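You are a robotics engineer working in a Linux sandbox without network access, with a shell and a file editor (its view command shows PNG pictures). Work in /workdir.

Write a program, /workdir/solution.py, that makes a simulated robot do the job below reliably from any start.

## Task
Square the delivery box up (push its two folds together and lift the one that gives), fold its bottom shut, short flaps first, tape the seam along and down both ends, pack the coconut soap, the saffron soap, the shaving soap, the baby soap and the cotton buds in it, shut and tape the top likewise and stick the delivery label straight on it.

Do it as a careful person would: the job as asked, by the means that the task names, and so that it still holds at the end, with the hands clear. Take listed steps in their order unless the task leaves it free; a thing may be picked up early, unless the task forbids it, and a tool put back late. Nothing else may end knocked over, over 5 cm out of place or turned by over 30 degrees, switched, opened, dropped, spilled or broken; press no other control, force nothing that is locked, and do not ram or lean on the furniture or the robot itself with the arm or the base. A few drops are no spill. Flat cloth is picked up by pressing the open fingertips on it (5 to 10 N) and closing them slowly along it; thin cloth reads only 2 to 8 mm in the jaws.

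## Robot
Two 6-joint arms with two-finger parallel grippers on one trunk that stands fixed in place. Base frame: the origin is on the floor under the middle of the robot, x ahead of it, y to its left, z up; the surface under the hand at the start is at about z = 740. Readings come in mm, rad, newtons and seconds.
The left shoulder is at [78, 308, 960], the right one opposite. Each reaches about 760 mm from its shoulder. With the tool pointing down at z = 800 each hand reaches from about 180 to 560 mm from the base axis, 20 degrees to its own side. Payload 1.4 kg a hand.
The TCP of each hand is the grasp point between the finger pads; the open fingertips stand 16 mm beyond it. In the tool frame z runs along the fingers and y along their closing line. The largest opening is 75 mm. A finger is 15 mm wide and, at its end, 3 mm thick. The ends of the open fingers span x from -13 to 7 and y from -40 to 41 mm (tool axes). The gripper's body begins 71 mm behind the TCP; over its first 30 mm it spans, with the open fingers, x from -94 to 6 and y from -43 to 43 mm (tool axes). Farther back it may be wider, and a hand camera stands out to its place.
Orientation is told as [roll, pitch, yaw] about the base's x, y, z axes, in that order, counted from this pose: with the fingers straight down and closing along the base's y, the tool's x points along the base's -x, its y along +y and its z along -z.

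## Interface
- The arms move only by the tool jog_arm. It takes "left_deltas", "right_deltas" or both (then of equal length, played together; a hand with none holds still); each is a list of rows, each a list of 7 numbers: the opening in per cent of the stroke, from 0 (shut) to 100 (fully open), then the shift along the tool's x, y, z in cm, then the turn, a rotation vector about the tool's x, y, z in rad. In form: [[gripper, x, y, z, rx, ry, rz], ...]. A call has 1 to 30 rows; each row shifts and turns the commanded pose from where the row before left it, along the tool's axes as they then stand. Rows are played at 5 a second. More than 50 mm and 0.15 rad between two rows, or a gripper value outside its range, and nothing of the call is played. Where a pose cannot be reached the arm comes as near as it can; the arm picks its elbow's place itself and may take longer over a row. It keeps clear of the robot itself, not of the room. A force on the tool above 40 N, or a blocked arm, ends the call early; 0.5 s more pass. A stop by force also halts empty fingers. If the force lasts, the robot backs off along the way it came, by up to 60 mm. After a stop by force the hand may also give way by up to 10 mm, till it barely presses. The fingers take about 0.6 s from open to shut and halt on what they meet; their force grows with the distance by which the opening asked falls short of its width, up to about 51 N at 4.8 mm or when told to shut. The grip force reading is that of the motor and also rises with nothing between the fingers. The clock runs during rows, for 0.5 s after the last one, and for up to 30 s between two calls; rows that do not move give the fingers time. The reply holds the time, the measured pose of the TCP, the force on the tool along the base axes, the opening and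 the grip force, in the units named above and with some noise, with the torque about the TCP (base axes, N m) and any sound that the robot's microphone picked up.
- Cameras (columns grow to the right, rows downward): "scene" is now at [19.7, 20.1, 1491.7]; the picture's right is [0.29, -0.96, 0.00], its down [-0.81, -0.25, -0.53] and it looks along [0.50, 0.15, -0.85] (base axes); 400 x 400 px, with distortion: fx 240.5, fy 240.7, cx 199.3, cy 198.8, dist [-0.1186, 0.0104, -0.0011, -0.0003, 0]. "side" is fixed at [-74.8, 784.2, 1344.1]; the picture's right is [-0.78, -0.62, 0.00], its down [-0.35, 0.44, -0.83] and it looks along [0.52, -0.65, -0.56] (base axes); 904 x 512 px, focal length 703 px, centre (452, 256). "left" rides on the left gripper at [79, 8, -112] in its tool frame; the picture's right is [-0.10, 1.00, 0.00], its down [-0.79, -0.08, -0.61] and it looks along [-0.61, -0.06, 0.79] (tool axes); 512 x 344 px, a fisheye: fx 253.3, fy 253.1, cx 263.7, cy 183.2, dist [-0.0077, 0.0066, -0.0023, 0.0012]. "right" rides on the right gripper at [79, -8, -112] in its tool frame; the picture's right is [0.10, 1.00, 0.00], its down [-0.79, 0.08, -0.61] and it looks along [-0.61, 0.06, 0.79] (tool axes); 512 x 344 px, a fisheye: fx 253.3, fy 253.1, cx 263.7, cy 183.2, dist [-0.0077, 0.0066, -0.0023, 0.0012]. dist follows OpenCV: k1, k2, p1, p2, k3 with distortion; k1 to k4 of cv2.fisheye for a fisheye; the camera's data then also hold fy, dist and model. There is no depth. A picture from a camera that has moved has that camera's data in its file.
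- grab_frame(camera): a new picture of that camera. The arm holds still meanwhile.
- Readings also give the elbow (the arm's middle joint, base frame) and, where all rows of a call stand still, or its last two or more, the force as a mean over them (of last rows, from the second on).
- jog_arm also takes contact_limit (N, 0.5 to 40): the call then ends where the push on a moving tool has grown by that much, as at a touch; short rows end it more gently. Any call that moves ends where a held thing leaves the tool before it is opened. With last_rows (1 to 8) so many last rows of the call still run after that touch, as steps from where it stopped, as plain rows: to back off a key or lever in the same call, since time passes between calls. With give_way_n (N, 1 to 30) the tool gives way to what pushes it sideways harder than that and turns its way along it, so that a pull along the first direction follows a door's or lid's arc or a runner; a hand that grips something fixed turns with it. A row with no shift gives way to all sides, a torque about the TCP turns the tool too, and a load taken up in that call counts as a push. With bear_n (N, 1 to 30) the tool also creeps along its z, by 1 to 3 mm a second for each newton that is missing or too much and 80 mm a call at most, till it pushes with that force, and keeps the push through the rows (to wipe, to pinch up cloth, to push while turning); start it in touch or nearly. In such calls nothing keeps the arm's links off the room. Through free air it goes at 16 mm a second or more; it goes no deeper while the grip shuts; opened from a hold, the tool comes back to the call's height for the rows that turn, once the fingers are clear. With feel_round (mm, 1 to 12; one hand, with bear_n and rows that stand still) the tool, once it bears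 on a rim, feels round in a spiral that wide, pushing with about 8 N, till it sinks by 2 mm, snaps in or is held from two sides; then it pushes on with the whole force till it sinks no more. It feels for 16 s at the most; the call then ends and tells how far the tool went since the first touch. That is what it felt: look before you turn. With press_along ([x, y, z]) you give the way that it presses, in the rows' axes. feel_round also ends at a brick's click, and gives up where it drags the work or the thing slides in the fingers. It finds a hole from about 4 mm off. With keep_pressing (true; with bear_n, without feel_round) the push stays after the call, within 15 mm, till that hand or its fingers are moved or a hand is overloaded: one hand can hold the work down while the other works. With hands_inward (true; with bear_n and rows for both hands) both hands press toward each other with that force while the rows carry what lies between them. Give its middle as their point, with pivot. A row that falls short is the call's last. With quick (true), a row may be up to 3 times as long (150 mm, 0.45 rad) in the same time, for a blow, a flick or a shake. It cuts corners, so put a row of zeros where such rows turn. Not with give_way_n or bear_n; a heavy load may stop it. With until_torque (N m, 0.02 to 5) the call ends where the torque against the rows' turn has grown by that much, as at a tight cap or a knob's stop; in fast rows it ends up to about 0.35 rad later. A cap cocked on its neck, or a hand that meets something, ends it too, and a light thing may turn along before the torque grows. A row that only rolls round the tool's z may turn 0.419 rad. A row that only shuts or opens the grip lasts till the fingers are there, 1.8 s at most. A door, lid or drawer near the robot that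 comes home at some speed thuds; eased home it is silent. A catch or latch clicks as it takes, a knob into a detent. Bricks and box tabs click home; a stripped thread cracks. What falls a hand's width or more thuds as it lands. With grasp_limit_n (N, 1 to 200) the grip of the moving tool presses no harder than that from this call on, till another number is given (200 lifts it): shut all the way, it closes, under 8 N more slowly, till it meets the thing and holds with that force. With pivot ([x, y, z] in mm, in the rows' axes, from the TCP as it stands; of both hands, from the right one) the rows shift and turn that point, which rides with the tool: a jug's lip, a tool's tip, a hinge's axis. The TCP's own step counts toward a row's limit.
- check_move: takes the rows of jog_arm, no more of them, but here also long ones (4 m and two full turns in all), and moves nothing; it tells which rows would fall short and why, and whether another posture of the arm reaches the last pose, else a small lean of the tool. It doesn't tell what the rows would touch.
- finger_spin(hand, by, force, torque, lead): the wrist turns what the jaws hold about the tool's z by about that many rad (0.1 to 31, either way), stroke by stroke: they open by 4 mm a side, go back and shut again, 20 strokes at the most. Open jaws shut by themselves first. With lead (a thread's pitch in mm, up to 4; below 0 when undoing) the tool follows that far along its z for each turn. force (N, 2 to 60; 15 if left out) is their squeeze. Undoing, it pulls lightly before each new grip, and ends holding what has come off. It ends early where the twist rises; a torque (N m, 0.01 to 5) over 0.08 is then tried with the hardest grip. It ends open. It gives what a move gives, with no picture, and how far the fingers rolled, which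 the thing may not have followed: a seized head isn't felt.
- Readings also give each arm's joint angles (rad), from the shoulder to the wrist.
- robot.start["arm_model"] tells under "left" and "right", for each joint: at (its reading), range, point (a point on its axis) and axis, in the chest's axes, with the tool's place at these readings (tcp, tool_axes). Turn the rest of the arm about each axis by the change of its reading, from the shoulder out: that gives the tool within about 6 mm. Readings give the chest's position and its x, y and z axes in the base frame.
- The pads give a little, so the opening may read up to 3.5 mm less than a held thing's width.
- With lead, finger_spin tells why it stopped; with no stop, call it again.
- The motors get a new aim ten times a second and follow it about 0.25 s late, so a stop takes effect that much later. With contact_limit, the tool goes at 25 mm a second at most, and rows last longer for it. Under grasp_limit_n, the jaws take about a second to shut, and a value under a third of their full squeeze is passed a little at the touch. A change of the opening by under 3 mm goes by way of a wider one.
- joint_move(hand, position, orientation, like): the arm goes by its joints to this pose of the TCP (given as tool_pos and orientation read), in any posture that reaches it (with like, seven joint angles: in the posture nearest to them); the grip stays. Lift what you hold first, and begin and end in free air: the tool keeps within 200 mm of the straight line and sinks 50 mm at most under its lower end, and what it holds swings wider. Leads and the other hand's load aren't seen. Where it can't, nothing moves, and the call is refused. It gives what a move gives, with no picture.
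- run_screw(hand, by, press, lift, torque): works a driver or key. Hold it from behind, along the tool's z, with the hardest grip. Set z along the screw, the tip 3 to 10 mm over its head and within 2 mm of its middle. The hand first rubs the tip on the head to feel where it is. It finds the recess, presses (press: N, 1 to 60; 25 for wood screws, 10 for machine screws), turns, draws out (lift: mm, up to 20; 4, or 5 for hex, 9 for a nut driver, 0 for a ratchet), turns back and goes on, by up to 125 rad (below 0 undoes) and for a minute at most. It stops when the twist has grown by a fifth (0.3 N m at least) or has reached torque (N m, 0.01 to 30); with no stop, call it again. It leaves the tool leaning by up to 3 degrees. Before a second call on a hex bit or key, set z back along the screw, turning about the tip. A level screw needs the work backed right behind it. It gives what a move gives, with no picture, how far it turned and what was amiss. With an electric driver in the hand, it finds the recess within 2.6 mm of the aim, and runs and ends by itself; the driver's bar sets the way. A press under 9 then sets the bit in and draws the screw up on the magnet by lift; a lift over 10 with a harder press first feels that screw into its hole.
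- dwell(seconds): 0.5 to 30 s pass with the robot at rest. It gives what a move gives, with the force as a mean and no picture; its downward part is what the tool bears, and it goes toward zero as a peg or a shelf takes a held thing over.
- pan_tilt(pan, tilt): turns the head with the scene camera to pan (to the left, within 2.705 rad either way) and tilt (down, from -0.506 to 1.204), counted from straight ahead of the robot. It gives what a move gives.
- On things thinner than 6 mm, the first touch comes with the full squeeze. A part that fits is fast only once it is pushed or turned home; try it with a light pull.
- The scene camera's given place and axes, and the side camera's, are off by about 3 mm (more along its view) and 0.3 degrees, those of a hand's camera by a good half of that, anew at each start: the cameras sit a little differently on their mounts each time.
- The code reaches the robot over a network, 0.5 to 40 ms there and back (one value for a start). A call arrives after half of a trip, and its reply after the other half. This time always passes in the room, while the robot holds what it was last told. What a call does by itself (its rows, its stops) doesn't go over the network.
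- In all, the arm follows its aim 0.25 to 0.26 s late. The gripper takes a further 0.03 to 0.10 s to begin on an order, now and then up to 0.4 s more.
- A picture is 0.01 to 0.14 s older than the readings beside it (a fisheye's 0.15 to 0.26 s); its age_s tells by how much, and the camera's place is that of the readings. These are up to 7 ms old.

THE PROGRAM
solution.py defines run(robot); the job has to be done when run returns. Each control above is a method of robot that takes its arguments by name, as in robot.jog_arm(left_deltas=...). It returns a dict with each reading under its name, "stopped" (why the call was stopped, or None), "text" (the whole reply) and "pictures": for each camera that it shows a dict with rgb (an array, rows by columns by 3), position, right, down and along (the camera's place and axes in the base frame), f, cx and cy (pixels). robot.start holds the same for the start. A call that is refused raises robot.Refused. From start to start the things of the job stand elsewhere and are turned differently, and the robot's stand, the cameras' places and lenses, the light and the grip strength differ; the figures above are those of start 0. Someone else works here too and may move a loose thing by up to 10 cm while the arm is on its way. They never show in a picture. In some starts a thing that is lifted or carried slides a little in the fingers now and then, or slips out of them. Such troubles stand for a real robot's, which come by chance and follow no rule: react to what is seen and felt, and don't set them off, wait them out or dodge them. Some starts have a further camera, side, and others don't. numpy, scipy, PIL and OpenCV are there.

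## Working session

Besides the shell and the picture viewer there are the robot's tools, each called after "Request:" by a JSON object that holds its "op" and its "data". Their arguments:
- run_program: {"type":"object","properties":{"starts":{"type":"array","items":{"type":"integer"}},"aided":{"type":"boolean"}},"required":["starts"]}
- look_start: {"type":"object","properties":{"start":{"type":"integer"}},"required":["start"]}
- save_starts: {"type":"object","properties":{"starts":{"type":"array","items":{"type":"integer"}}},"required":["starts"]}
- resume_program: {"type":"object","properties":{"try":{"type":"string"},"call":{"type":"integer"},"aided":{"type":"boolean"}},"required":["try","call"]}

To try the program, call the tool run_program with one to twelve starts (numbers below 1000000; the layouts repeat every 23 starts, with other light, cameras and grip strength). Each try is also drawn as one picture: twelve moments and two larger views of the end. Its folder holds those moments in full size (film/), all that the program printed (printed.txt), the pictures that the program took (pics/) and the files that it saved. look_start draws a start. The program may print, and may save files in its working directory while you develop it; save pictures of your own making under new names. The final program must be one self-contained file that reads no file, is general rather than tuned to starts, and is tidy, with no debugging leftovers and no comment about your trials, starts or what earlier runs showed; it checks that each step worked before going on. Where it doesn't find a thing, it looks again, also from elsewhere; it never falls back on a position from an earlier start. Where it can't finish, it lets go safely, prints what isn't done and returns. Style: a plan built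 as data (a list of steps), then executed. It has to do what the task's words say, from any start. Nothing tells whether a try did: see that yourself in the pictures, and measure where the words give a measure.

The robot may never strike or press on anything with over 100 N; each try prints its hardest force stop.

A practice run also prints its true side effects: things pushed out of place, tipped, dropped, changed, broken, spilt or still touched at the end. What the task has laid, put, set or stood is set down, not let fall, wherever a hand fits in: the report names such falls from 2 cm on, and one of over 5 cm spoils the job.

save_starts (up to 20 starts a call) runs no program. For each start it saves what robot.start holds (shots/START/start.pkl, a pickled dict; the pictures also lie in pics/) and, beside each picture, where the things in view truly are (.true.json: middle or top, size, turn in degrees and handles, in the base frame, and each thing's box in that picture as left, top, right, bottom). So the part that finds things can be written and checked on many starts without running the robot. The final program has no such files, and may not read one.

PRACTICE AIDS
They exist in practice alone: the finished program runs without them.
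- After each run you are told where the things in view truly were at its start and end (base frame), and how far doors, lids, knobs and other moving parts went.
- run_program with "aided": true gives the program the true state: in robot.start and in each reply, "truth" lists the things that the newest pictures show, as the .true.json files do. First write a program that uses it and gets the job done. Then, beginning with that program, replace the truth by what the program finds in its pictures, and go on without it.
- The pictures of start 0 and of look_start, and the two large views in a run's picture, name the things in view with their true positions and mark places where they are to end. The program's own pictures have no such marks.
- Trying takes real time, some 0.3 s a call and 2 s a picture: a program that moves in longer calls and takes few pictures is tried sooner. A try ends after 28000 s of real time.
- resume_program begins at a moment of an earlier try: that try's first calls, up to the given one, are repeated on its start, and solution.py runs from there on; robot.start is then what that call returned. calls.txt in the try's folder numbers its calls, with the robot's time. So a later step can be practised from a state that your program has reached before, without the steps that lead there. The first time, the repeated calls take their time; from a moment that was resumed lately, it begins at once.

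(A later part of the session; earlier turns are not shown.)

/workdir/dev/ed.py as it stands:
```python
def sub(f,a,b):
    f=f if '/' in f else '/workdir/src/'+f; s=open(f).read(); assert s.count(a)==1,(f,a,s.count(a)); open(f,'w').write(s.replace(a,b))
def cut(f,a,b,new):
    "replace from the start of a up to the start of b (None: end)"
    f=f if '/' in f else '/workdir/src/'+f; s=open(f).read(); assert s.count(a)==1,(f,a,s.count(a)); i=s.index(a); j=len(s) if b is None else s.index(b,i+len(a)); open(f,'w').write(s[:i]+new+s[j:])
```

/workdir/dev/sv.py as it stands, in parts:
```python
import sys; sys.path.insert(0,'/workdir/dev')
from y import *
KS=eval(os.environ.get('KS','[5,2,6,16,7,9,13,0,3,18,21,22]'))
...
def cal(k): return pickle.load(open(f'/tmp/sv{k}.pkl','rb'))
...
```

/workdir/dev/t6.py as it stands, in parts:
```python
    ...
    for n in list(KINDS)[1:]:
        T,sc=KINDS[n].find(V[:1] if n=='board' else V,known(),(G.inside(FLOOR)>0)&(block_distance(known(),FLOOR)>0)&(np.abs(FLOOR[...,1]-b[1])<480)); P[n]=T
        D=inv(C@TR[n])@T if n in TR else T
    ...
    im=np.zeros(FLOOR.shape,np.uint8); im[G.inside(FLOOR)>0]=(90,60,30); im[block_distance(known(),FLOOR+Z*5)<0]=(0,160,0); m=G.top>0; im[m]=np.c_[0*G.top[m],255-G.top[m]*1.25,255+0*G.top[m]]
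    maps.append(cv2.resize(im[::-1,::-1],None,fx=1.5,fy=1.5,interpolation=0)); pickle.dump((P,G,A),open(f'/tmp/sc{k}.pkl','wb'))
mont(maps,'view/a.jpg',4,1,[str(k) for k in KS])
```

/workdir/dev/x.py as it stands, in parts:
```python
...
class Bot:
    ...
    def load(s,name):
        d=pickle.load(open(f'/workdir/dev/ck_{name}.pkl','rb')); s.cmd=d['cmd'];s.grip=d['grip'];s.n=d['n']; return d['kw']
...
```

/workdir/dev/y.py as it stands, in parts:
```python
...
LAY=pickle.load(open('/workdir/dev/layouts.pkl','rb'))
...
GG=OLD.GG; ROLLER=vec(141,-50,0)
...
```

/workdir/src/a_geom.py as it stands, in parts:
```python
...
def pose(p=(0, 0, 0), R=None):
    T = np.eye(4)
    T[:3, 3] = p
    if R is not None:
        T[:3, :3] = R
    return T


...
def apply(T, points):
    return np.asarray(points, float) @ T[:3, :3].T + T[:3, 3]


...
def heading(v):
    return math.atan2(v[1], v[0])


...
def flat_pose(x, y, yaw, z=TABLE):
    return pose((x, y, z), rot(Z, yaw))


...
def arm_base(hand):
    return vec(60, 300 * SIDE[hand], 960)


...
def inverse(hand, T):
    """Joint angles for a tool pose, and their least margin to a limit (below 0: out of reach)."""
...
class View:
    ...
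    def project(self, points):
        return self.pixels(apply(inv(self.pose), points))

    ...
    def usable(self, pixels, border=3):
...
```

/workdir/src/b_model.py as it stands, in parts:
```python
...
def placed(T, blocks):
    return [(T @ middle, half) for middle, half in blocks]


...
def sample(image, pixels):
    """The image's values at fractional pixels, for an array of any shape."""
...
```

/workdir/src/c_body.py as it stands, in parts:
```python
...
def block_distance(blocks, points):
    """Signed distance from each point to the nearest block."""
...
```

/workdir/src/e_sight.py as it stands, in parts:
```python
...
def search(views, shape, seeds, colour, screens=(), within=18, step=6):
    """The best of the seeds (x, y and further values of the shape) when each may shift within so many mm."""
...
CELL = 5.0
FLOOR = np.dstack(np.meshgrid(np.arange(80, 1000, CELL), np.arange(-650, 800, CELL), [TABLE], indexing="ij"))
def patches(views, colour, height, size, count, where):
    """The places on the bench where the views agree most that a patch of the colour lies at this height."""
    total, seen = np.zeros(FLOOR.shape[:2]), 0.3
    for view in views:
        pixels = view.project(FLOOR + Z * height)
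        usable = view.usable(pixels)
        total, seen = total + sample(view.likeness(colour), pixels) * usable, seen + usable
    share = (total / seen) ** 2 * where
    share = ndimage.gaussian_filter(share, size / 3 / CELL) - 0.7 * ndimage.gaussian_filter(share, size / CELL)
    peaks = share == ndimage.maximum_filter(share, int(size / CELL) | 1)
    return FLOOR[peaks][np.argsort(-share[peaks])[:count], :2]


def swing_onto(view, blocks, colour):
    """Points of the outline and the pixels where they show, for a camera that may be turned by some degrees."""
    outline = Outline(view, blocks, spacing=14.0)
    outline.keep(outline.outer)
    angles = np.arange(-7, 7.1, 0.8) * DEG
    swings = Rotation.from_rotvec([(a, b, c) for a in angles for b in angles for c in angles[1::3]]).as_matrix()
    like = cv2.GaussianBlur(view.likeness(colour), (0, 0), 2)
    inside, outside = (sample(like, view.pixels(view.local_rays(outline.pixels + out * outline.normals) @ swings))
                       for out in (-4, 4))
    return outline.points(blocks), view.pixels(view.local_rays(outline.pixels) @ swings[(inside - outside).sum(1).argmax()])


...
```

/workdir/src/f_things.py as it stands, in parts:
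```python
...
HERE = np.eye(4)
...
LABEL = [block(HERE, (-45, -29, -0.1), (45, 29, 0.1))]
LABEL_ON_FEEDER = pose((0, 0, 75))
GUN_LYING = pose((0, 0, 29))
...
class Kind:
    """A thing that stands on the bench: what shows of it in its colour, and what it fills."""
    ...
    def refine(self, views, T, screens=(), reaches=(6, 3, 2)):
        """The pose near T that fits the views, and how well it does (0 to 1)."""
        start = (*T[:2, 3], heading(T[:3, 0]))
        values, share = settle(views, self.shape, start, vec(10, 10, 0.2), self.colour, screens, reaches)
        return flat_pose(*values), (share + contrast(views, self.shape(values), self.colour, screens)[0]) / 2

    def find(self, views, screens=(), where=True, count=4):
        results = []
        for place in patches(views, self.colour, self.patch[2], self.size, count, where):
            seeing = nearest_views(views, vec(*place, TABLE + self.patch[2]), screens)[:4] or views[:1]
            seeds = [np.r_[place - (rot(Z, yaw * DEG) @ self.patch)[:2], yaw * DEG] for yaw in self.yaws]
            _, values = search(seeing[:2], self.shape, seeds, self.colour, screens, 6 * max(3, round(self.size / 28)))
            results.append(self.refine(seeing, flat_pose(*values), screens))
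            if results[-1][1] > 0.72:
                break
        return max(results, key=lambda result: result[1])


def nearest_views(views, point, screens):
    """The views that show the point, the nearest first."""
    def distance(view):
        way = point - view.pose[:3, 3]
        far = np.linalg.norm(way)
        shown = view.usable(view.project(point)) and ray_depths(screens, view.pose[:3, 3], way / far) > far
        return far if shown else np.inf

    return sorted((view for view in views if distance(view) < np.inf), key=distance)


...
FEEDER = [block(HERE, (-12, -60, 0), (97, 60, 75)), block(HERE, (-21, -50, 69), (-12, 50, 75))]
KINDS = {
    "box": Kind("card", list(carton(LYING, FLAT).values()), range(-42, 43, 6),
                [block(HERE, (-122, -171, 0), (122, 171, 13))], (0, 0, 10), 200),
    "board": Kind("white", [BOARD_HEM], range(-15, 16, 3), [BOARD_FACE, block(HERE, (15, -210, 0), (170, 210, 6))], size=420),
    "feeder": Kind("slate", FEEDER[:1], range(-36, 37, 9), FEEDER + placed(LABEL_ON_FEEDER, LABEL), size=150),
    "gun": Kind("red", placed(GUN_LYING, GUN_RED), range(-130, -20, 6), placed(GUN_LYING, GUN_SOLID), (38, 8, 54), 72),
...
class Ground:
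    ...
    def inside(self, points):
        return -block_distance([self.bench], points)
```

View /workdir/view/a.jpg

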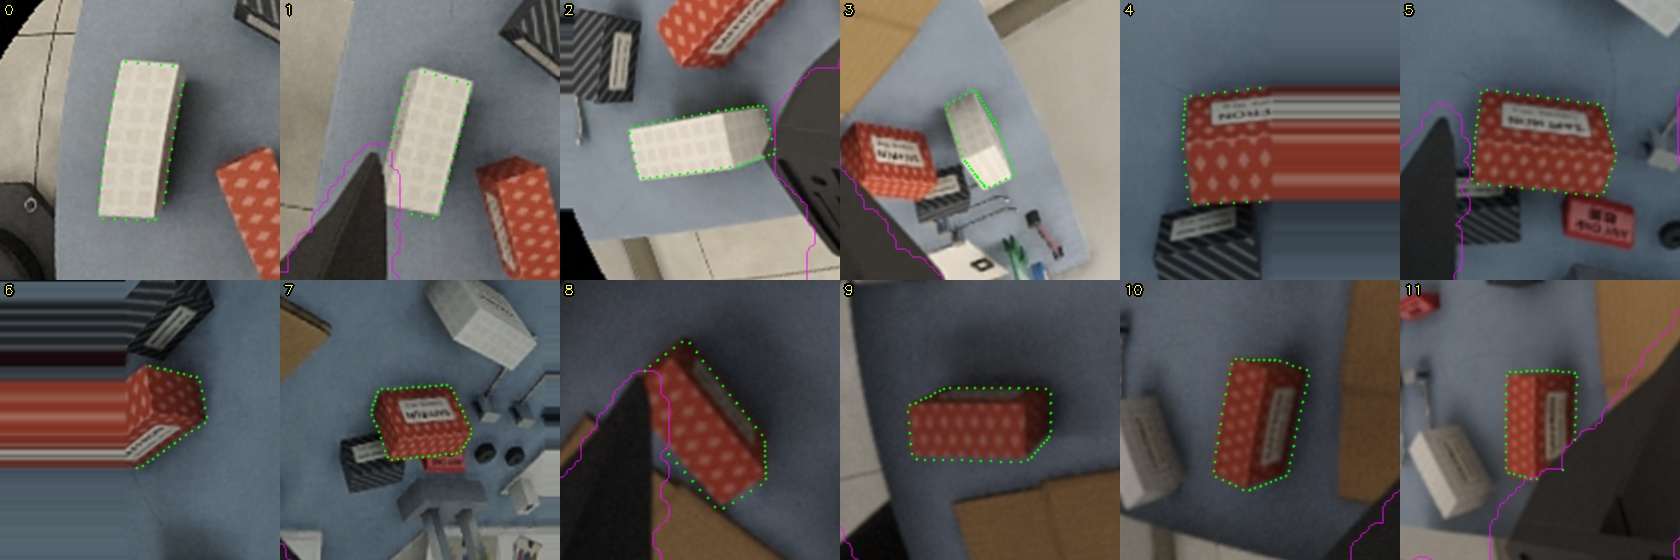

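```bash
cd /workdir; export OMP_NUM_THREADS=1 OPENBLAS_NUM_THREADS=1; PYTHONPATH=dev python3 - <<'E'
from ed import *
sub('f_things.py',"search(seeing[:2], self.shape, seeds, self.colour, screens, 6 * max(3, round(self.size / 28)))","search(seeing[:3], self.shape, seeds, self.colour, screens, 6 * max(5, round(self.size / 17)))")
sub('f_things.py',"where=True, count=4","where=True, count=6")
sub('f_things.py',"view.usable(view.project(point)) and","view.usable(view.project(point), 25) and")
sub('dev/t6.py',"(block_distance(known(),FLOOR)>0)","(block_distance(known(),FLOOR+25*Z)>0)&~G.bare")
E
python3 dev/t6.py | sed 's/gun [^)]*)//'
```

```text
5 boa 0.72 (600 267 -4) fee 0.37 (-7 5 -4)  coc 0.89 (130 -381 -71) saf 0.68 (3 2 -0) sha 0.64 (2 -1 -0) bab 0.62 (-1 -0 0) cot 0.65 (2 1 -1) | 8 0.7 [ 185. -320.] 0.0
2 boa 0.75 (592 105 0) fee 0.59 (-1 -1 -0)  coc 0.91 (-291 245 -21) saf 0.76 (-0 1 0) sha 0.90 (1 0 1) bab 0.77 (-0 -1 -0) cot 0.75 (-1 0 -0) | 5 0.5 [ 190. -420.] 1.1
6 boa 0.68 (795 197 2) fee 0.58 (3 -0 1)  coc 0.82 (0 2 1) saf 0.78 (5 -1 2) sha 0.62 (5 0 1) bab 0.82 (-2 2 -1) cot 0.69 (8 1 3) | 6 0.6 [ 375. -375.] 0.0
16 boa 0.38 (1009 17 0) fee 0.72 (-1 -2 -0)  coc 0.85 (-1 -0 -1) saf 0.81 (2 -1 0) sha 0.74 (-0 -2 3) bab 0.78 (-2 -1 0) cot 0.86 (-2 1 0) | 6 0.7 [ 381. -411.] 0.3
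7 boa 0.79 (636 134 0) fee 0.60 (-4 0 -1)  coc 0.83 (1 2 -0) saf 0.84 (-2 1 1) sha 0.87 (-2 -1 -1) bab 0.75 (-1 1 1) cot 0.89 (-1 -2 -1) | 6 0.7 [ 230. -420.] 0.0
9 boa 0.77 (593 40 -0) fee 0.63 (-4 -1 0)  coc 0.86 (-2 1 -0) saf 0.90 (1 -2 0) sha 0.78 (-1 1 -1) bab 0.86 (-2 -1 -1) cot 0.87 (-1 -1 -0) | 6 0.6 [ 180. -475.] 0.0
13 boa 0.76 (795 220 1) fee 0.62 (4 -2 1)  coc 0.94 (2 -2 1) saf 0.97 (-2 0 0) sha 0.78 (-5 -2 -1) bab 0.77 (1 -0 -0) cot 0.82 (1 -4 -0) | 5 0.6 [ 380. -370.] 0.0
0 boa 0.75 (647 286 -1) fee 0.37 (-0 -2 0)  coc 0.82 (470 178 29) saf 0.67 (-2 0 1) sha 0.73 (2 1 -2) bab 0.71 (1 2 -1) cot 0.74 (3 2 2) | 5 0.5 [ 225. -270.] 0.0
3 boa 0.78 (694 269 2) fee 0.60 (-3 -1 -0)  coc 0.86 (-416 27 5) saf 0.81 (-2 1 -0) sha 0.83 (-1 -2 -0) bab 0.82 (1 2 -2) cot 0.87 (-1 3 -0) | 4 0.5 [ 277. -327.] 0.3
18 boa 0.75 (675 224 7) fee 0.79 (-1 -2 -1)  coc 0.85 (-461 -139 39) saf 0.84 (-1 -1 0) sha 0.81 (-2 0 0) bab 0.69 (-1 -0 -1) cot 0.88 (0 1 -1) | 5 0.5 [ 286. -341.] 0.3
21 boa 0.78 (650 229 -2) fee 0.67 (1 -2 0)  coc 0.82 (279 450 72) saf 0.86 (-1 0 0) sha 0.81 (-1 -0 -1) bab 0.81 (2 1 0) cot 0.91 (-2 -0 -0) | 5 0.7 [ 235. -312.] 0.4
22 boa 0.38 (981 12 -11) fee 0.76 (-3 1 0)  coc 0.78 (4 1 -0) saf 0.90 (2 -2 -0) sha 0.80 (-3 1 -1) bab 0.80 (-1 2 2) cot 0.77 (-1 -2 0) | 7 0.7 [ 325. -370.] 0.0
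```

```bash
cd /workdir; export OMP_NUM_THREADS=1 OPENBLAS_NUM_THREADS=1; cat > dev/t7.py <<'E'
import sys,time; sys.path.insert(0,'/workdir/dev')
from sv import *
from f_things import *
for k in (16,22,6):
    V,b,A=cal(k); P,G,_=pickle.load(open(f'/tmp/sc{k}.pkl','rb')); K=KINDS['board']
    print(k,sample(V[0].tints,V[0].project(vec(815,30,760)[None])),patches(V[:1],K.colour,K.patch[2],K.size,8,(G.inside(FLOOR)>0)&~G.bare&(np.abs(FLOOR[...,1]-b[1])<480)).tolist(),patches(V[:1],K.colour,K.patch[2],200,4,(G.inside(FLOOR)>60)&~G.bare&(np.abs(FLOOR[...,1]-b[1])<480)).tolist())
E
python3 dev/t7.py
```

```text
16 [[0.21 0.   0.43]] [[995.0, 170.0], [80.0, -650.0], [80.0, 795.0]] [[865.0, 175.0], [440.0, 305.0], [475.0, -270.0], [80.0, -650.0]]
22 [[ 1.01  0.09 -0.33]] [[995.0, 150.0], [80.0, -650.0], [80.0, 795.0]] [[825.0, 165.0], [395.0, 390.0], [80.0, -650.0], [80.0, 795.0]]
6 [[0.22 0.   0.41]] [[995.0, 200.0], [80.0, -650.0], [80.0, 795.0]] [[870.0, 220.0], [560.0, -225.0], [465.0, 235.0], [80.0, 795.0]]
```

```bash
cd /workdir; export OMP_NUM_THREADS=1 OPENBLAS_NUM_THREADS=1; PYTHONPATH=dev python3 - <<'E'
from ed import *
cut('e_sight.py',"    share = ndimage.gaussian_filter(share, size / 3","def swing_onto",'''    narrow, wide = (ndimage.gaussian_filter(share, width / CELL, mode="constant") for width in (size / 3, size))
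    share = narrow - 0.7 * wide
    peaks = (share == ndimage.maximum_filter(share, int(size / CELL) | 1)) & (share > 0)
    return FLOOR[peaks][np.argsort(-share[peaks])[:count], :2]


''')
cut('f_things.py',"    def find(self","def nearest_views",'''    def find(self, views, screens=(), where=True, count=6):
        """The pose that fits the views best of all on the given part of the bench, and how well it does."""
        results = [(HERE, 0.0)]
        for place in patches(views, self.colour, self.patch[2], self.size, count, where):
            seeing = nearest_views(views, vec(*place, TABLE + self.patch[2]), screens)[:4] or views[:1]
            seeds = [np.r_[place - (rot(Z, yaw * DEG) @ self.patch)[:2], yaw * DEG] for yaw in self.yaws]
            _, values = search(seeing[:3], self.shape, seeds, self.colour, screens, 6 * max(5, round(self.size / 20)))
            T, score = self.refine(seeing, flat_pose(*values), screens)
            if nearest_views(seeing, apply(T, self.patch), screens):
                results.append((T, score))
            if results[-1][1] > 0.72:
                break
        return max(results, key=lambda result: result[1])


''')
E
python3 dev/t6.py | sed 's/gun [^)]*)//'
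```

```text
5 boa 0.72 (600 266 -4) fee 0.21 (-22 -1 26)  coc 0.00 (-352 254 -88) saf 0.68 (3 2 -0) sha 0.64 (2 -1 -0) bab 0.62 (-1 -0 0) cot 0.65 (2 1 -1) | 7 0.7 [ 185. -320.] 0.0
2 boa 0.75 (592 105 0) fee 0.59 (-1 -1 -0)  coc 0.80 (-0 -3 -0) saf 0.76 (-0 1 0) sha 0.90 (1 0 1) bab 0.77 (-0 -1 -0) cot 0.75 (-1 0 -0) | 6 0.7 [ 190. -420.] 1.1
6 boa 0.68 (795 198 2) fee 0.58 (3 -0 1)  coc 0.82 (0 2 1) saf 0.78 (5 -1 2) sha 0.62 (5 0 1) bab 0.82 (-2 2 -1) cot 0.69 (8 1 3) | 6 0.7 [ 375. -375.] 0.0
16 boa 0.70 (781 194 -8) fee 0.72 (-1 -2 -0)  coc 0.85 (-1 -0 -1) saf 0.81 (2 -1 0) sha 0.74 (-0 -2 3) bab 0.78 (-2 -1 0) cot 0.86 (-2 1 0) | 6 0.7 [ 381. -411.] 0.3
7 boa 0.79 (636 134 0) fee 0.60 (-4 0 -1)  coc 0.83 (1 2 -0) saf 0.84 (-2 1 1) sha 0.87 (-2 -1 -1) bab 0.75 (-1 1 1) cot 0.89 (-1 -2 -1) | 5 0.7 [ 230. -420.] 0.0
9 boa 0.77 (593 40 -0) fee 0.63 (-4 -1 0)  coc 0.86 (-2 1 -0) saf 0.90 (1 -2 0) sha 0.78 (-1 1 -1) bab 0.86 (-2 -1 -1) cot 0.87 (-1 -1 -0) | 6 0.8 [ 180. -475.] 0.0
13 boa 0.76 (795 220 1) fee 0.62 (4 -2 1)  coc 0.94 (2 -2 1) saf 0.97 (-2 0 0) sha 0.78 (-5 -2 -1) bab 0.77 (1 -0 -0) cot 0.82 (1 -4 -0) | 6 0.7 [ 380. -370.] 0.0
0 boa 0.75 (647 286 -1) fee 0.37 (-0 -2 0)  coc 0.62 (-1 2 -5) saf 0.67 (-2 0 1) sha 0.73 (2 1 -2) bab 0.71 (1 2 -1) cot 0.74 (3 2 2) | 5 0.6 [ 225. -270.] 0.0
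3 boa 0.77 (694 269 2) fee 0.60 (-3 -1 -0)  coc 0.94 (-0 -4 0) saf 0.81 (-2 1 -0) sha 0.83 (-1 -2 -0) bab 0.85 (1 2 -1) cot 0.87 (-1 3 -0) | 6 0.7 [ 277. -327.] 0.3
18 boa 0.75 (675 224 7) fee 0.79 (-1 -2 -1)  coc 0.93 (0 -0 -1) saf 0.84 (-1 -1 0) sha 0.81 (-2 0 0) bab 0.69 (-1 -0 -1) cot 0.88 (0 1 -1) | 6 0.7 [ 286. -341.] 0.3
21 boa 0.78 (650 229 -2) fee 0.67 (1 -2 0)  coc 0.86 (-1 1 0) saf 0.86 (-1 0 0) sha 0.81 (-1 -0 -1) bab 0.81 (2 1 0) cot 0.91 (-2 -0 -0) | 5 0.7 [ 235. -312.] 0.4
22 boa 0.74 (750 149 1) fee 0.76 (-3 1 0)  coc 0.78 (4 1 -0) saf 0.90 (2 -2 -0) sha 0.80 (-3 1 -1) bab 0.80 (-1 2 2) cot 0.77 (-1 -2 0) | 5 0.7 [ 325. -370.] 0.0
```

```bash
cd /workdir; export OMP_NUM_THREADS=1 OPENBLAS_NUM_THREADS=1; PYTHONPATH=dev python3 - <<'E'
from ed import *
sub('f_things.py','''Kind("slate", FEEDER[:1], range(-36, 37, 9), FEEDER + placed(LABEL_ON_FEEDER, LABEL), size=150)''','''Kind("white", placed(LABEL_ON_FEEDER, LABEL), range(-48, 49, 8), FEEDER + placed(LABEL_ON_FEEDER, LABEL))''')
sub('dev/t6.py',"&~G.bare","")
E
python3 dev/t6.py | sed 's/gun [^)]*)//; s/boa [^)]*)//; s/ sha.*//'
```

```text
5  fee 0.83 (-3 0 -1)  coc 0.75 (2 -1 0) saf 0.68 (3 2 -0)
2  fee 0.88 (-1 -1 -1)  coc 0.80 (-0 -3 -0) saf 0.76 (-0 2 0)
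6  fee 0.96 (2 -1 1)  coc 0.82 (0 2 1) saf 0.78 (5 -1 2)
16  fee 0.81 (1 -1 -0)  coc 0.44 (107 356 -6) saf 0.81 (2 -1 0)
7  fee 0.93 (-3 -0 -1)  coc 0.83 (0 2 -0) saf 0.84 (-2 1 1)
9  fee 0.72 (-3 -1 -0)  coc 0.86 (-2 1 -0) saf 0.90 (1 -2 0)
13  fee 0.86 (4 -2 1)  coc 0.95 (3 -1 -0) saf 0.89 (-3 1 1)
0  fee 0.93 (2 -3 -0)  coc 0.62 (-1 2 -5) saf 0.59 (-4 3 -4)
3  fee 0.93 (-3 -0 -1)  coc 0.94 (-0 -4 0) saf 0.80 (-2 1 -0)
18  fee 0.61 (219 629 29)  coc 0.93 (0 -0 -1) saf 0.84 (-1 -1 0)
21  fee 0.90 (1 -2 -0)  coc 0.86 (-1 1 0) saf 0.86 (-1 0 0)
22  fee 0.84 (-2 -1 -1)  coc 0.78 (4 1 -0) saf 0.90 (2 -2 -0)
```

```bash
cd /workdir; export OMP_NUM_THREADS=1 OPENBLAS_NUM_THREADS=1; sed -i 's/share = narrow - 0.7 \* wide/share = narrow - 1.4 * wide/' src/e_sight.py; python3 dev/t6.py | sed 's/([^)]*)//g; s/|.*//'
cat > dev/t7.py <<'E'
import sys,time; sys.path.insert(0,'/workdir/dev')
from sv import *
from f_things import *
for k in range(23):
    if k in KS: G=pickle.load(open(f'/tmp/sc{k}.pkl','rb'))[0]['gun']
    else: l=LAY[k]['gun']; G=flat_pose(l[0],l[1],l[2]*DEG)
    G=G@GUN_LYING; p=(G@GG)[:3,3]-arm_base('right')
    def need(b): return next((t for t in range(0,90,2) if inverse('right',G@GG@pose(R=rot(X,t*DEG)@rot(Y,b*DEG)))[1]>0.04),None)
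    print(k,k in KS,round(np.hypot(*p[:2])),round((heading(G[:3,0])-heading(p))/DEG),[need(b) for b in (0,-15,15)],end=' | ')
E
python3 dev/t7.py; grep -h "servo\|wait" runs/049_start4/solution.py runs/050_start4/solution.py; grep -n "heard" runs/047_start4/printed.txt | head -5
```

```text
5 boa 0.71  fee 0.83  gun 0.79  coc 0.75  saf 0.68  sha 0.64  bab 0.62  cot 0.65  
2 boa 0.75  fee 0.88  gun 0.76  coc 0.80  saf 0.76  sha 0.90  bab 0.77  cot 0.75  
6 boa 0.67  fee 0.96  gun 0.85  coc 0.82  saf 0.78  sha 0.63  bab 0.82  cot 0.69  
16 boa 0.71  fee 0.81  gun 0.82  coc 0.86  saf 0.81  sha 0.74  bab 0.78  cot 0.86  
7 boa 0.79  fee 0.93  gun 0.81  coc 0.83  saf 0.83  sha 0.87  bab 0.76  cot 0.87  
9 boa 0.76  fee 0.72  gun 0.79  coc 0.79  saf 0.89  sha 0.78  bab 0.78  cot 0.87  
13 boa 0.76  fee 0.86  gun 0.77  coc 0.95  saf 0.89  sha 0.78  bab 0.76  cot 0.82  
0 boa 0.75  fee 0.93  gun 0.79  coc 0.62  saf 0.57  sha 0.72  bab 0.71  cot 0.73  
3 boa 0.78  fee 0.94  gun 0.79  coc 0.94  saf 0.80  sha 0.83  bab 0.84  cot 0.87  
18 boa 0.75  fee 0.77  gun 0.81  coc 0.93  saf 0.84  sha 0.81  bab 0.68  cot 0.88  
21 boa 0.78  fee 0.90  gun 0.79  coc 0.86  saf 0.86  sha 0.81  bab 0.80  cot 0.92  
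22 boa 0.74  fee 0.84  gun 0.77  coc 0.78  saf 0.90  sha 0.80  bab 0.80  cot 0.77  
0 True 574 -104 [16, 12, 24] | 1 False 606 -87 [20, 20, 22] | 2 True 486 -88 [0, 0, 0] | 3 True 591 -96 [18, 16, 24] | 4 False 581 -103 [18, 12, 24] | 5 True 524 -107 [4, 0, 10] | 6 True 717 -78 [50, 54, 54] | 7 True 549 -84 [6, 6, 6] | 8 False 578 -78 [12, 14, 10] | 9 True 484 -73 [0, 0, 0] | 10 False 564 -88 [10, 10, 12] | 11 False 530 -87 [2, 2, 2] | 12 False 560 -93 [10, 8, 14] | 13 True 695 -89 [44, 44, 52] | 14 False 585 -88 [14, 14, 18] | 15 False 663 -95 [36, 34, 44] | 16 True 698 -89 [46, 44, 54] | 17 False 557 -90 [8, 8, 10] | 18 True 613 -95 [24, 20, 30] | 19 False 684 -93 [42, 40, 52] | 20 False 600 -83 [18, 18, 18] | 21 True 559 -99 [10, 8, 16] | 22 True 655 -92 [34, 32, 40] |     servo(g,W,[0],say=False); servo(g,W,(15,30,45,60,75,90,105,117),4,7,say=False); flaps(g); g.wait(20); back(90,60,30)
    servo(g,W,[0],say=False); servo(g,W,(10,20,20),4,22); flaps(g); servo(g,W,(30,30),10,22); flaps(g)
    servo(g,W,(45,60),12,22); flaps(g)
    servo(g,W,[0],say=False); servo(g,W,(15,30,45,60,75,90,105,117,126),4,7,say=False); flaps(g); g.wait(20); back(90,60,30)
    servo(g,W,[0],say=False); servo(g,W,(10,20,20),4,22); flaps(g); servo(g,W,(30,30),10,22); flaps(g)
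7:! 210 jog_arm ['heard: rip']
14:! 216 jog_arm ['heard: rip']
18:! 219 jog_arm ['heard: rip']
27:! 228 jog_arm ['heard: snap']
```

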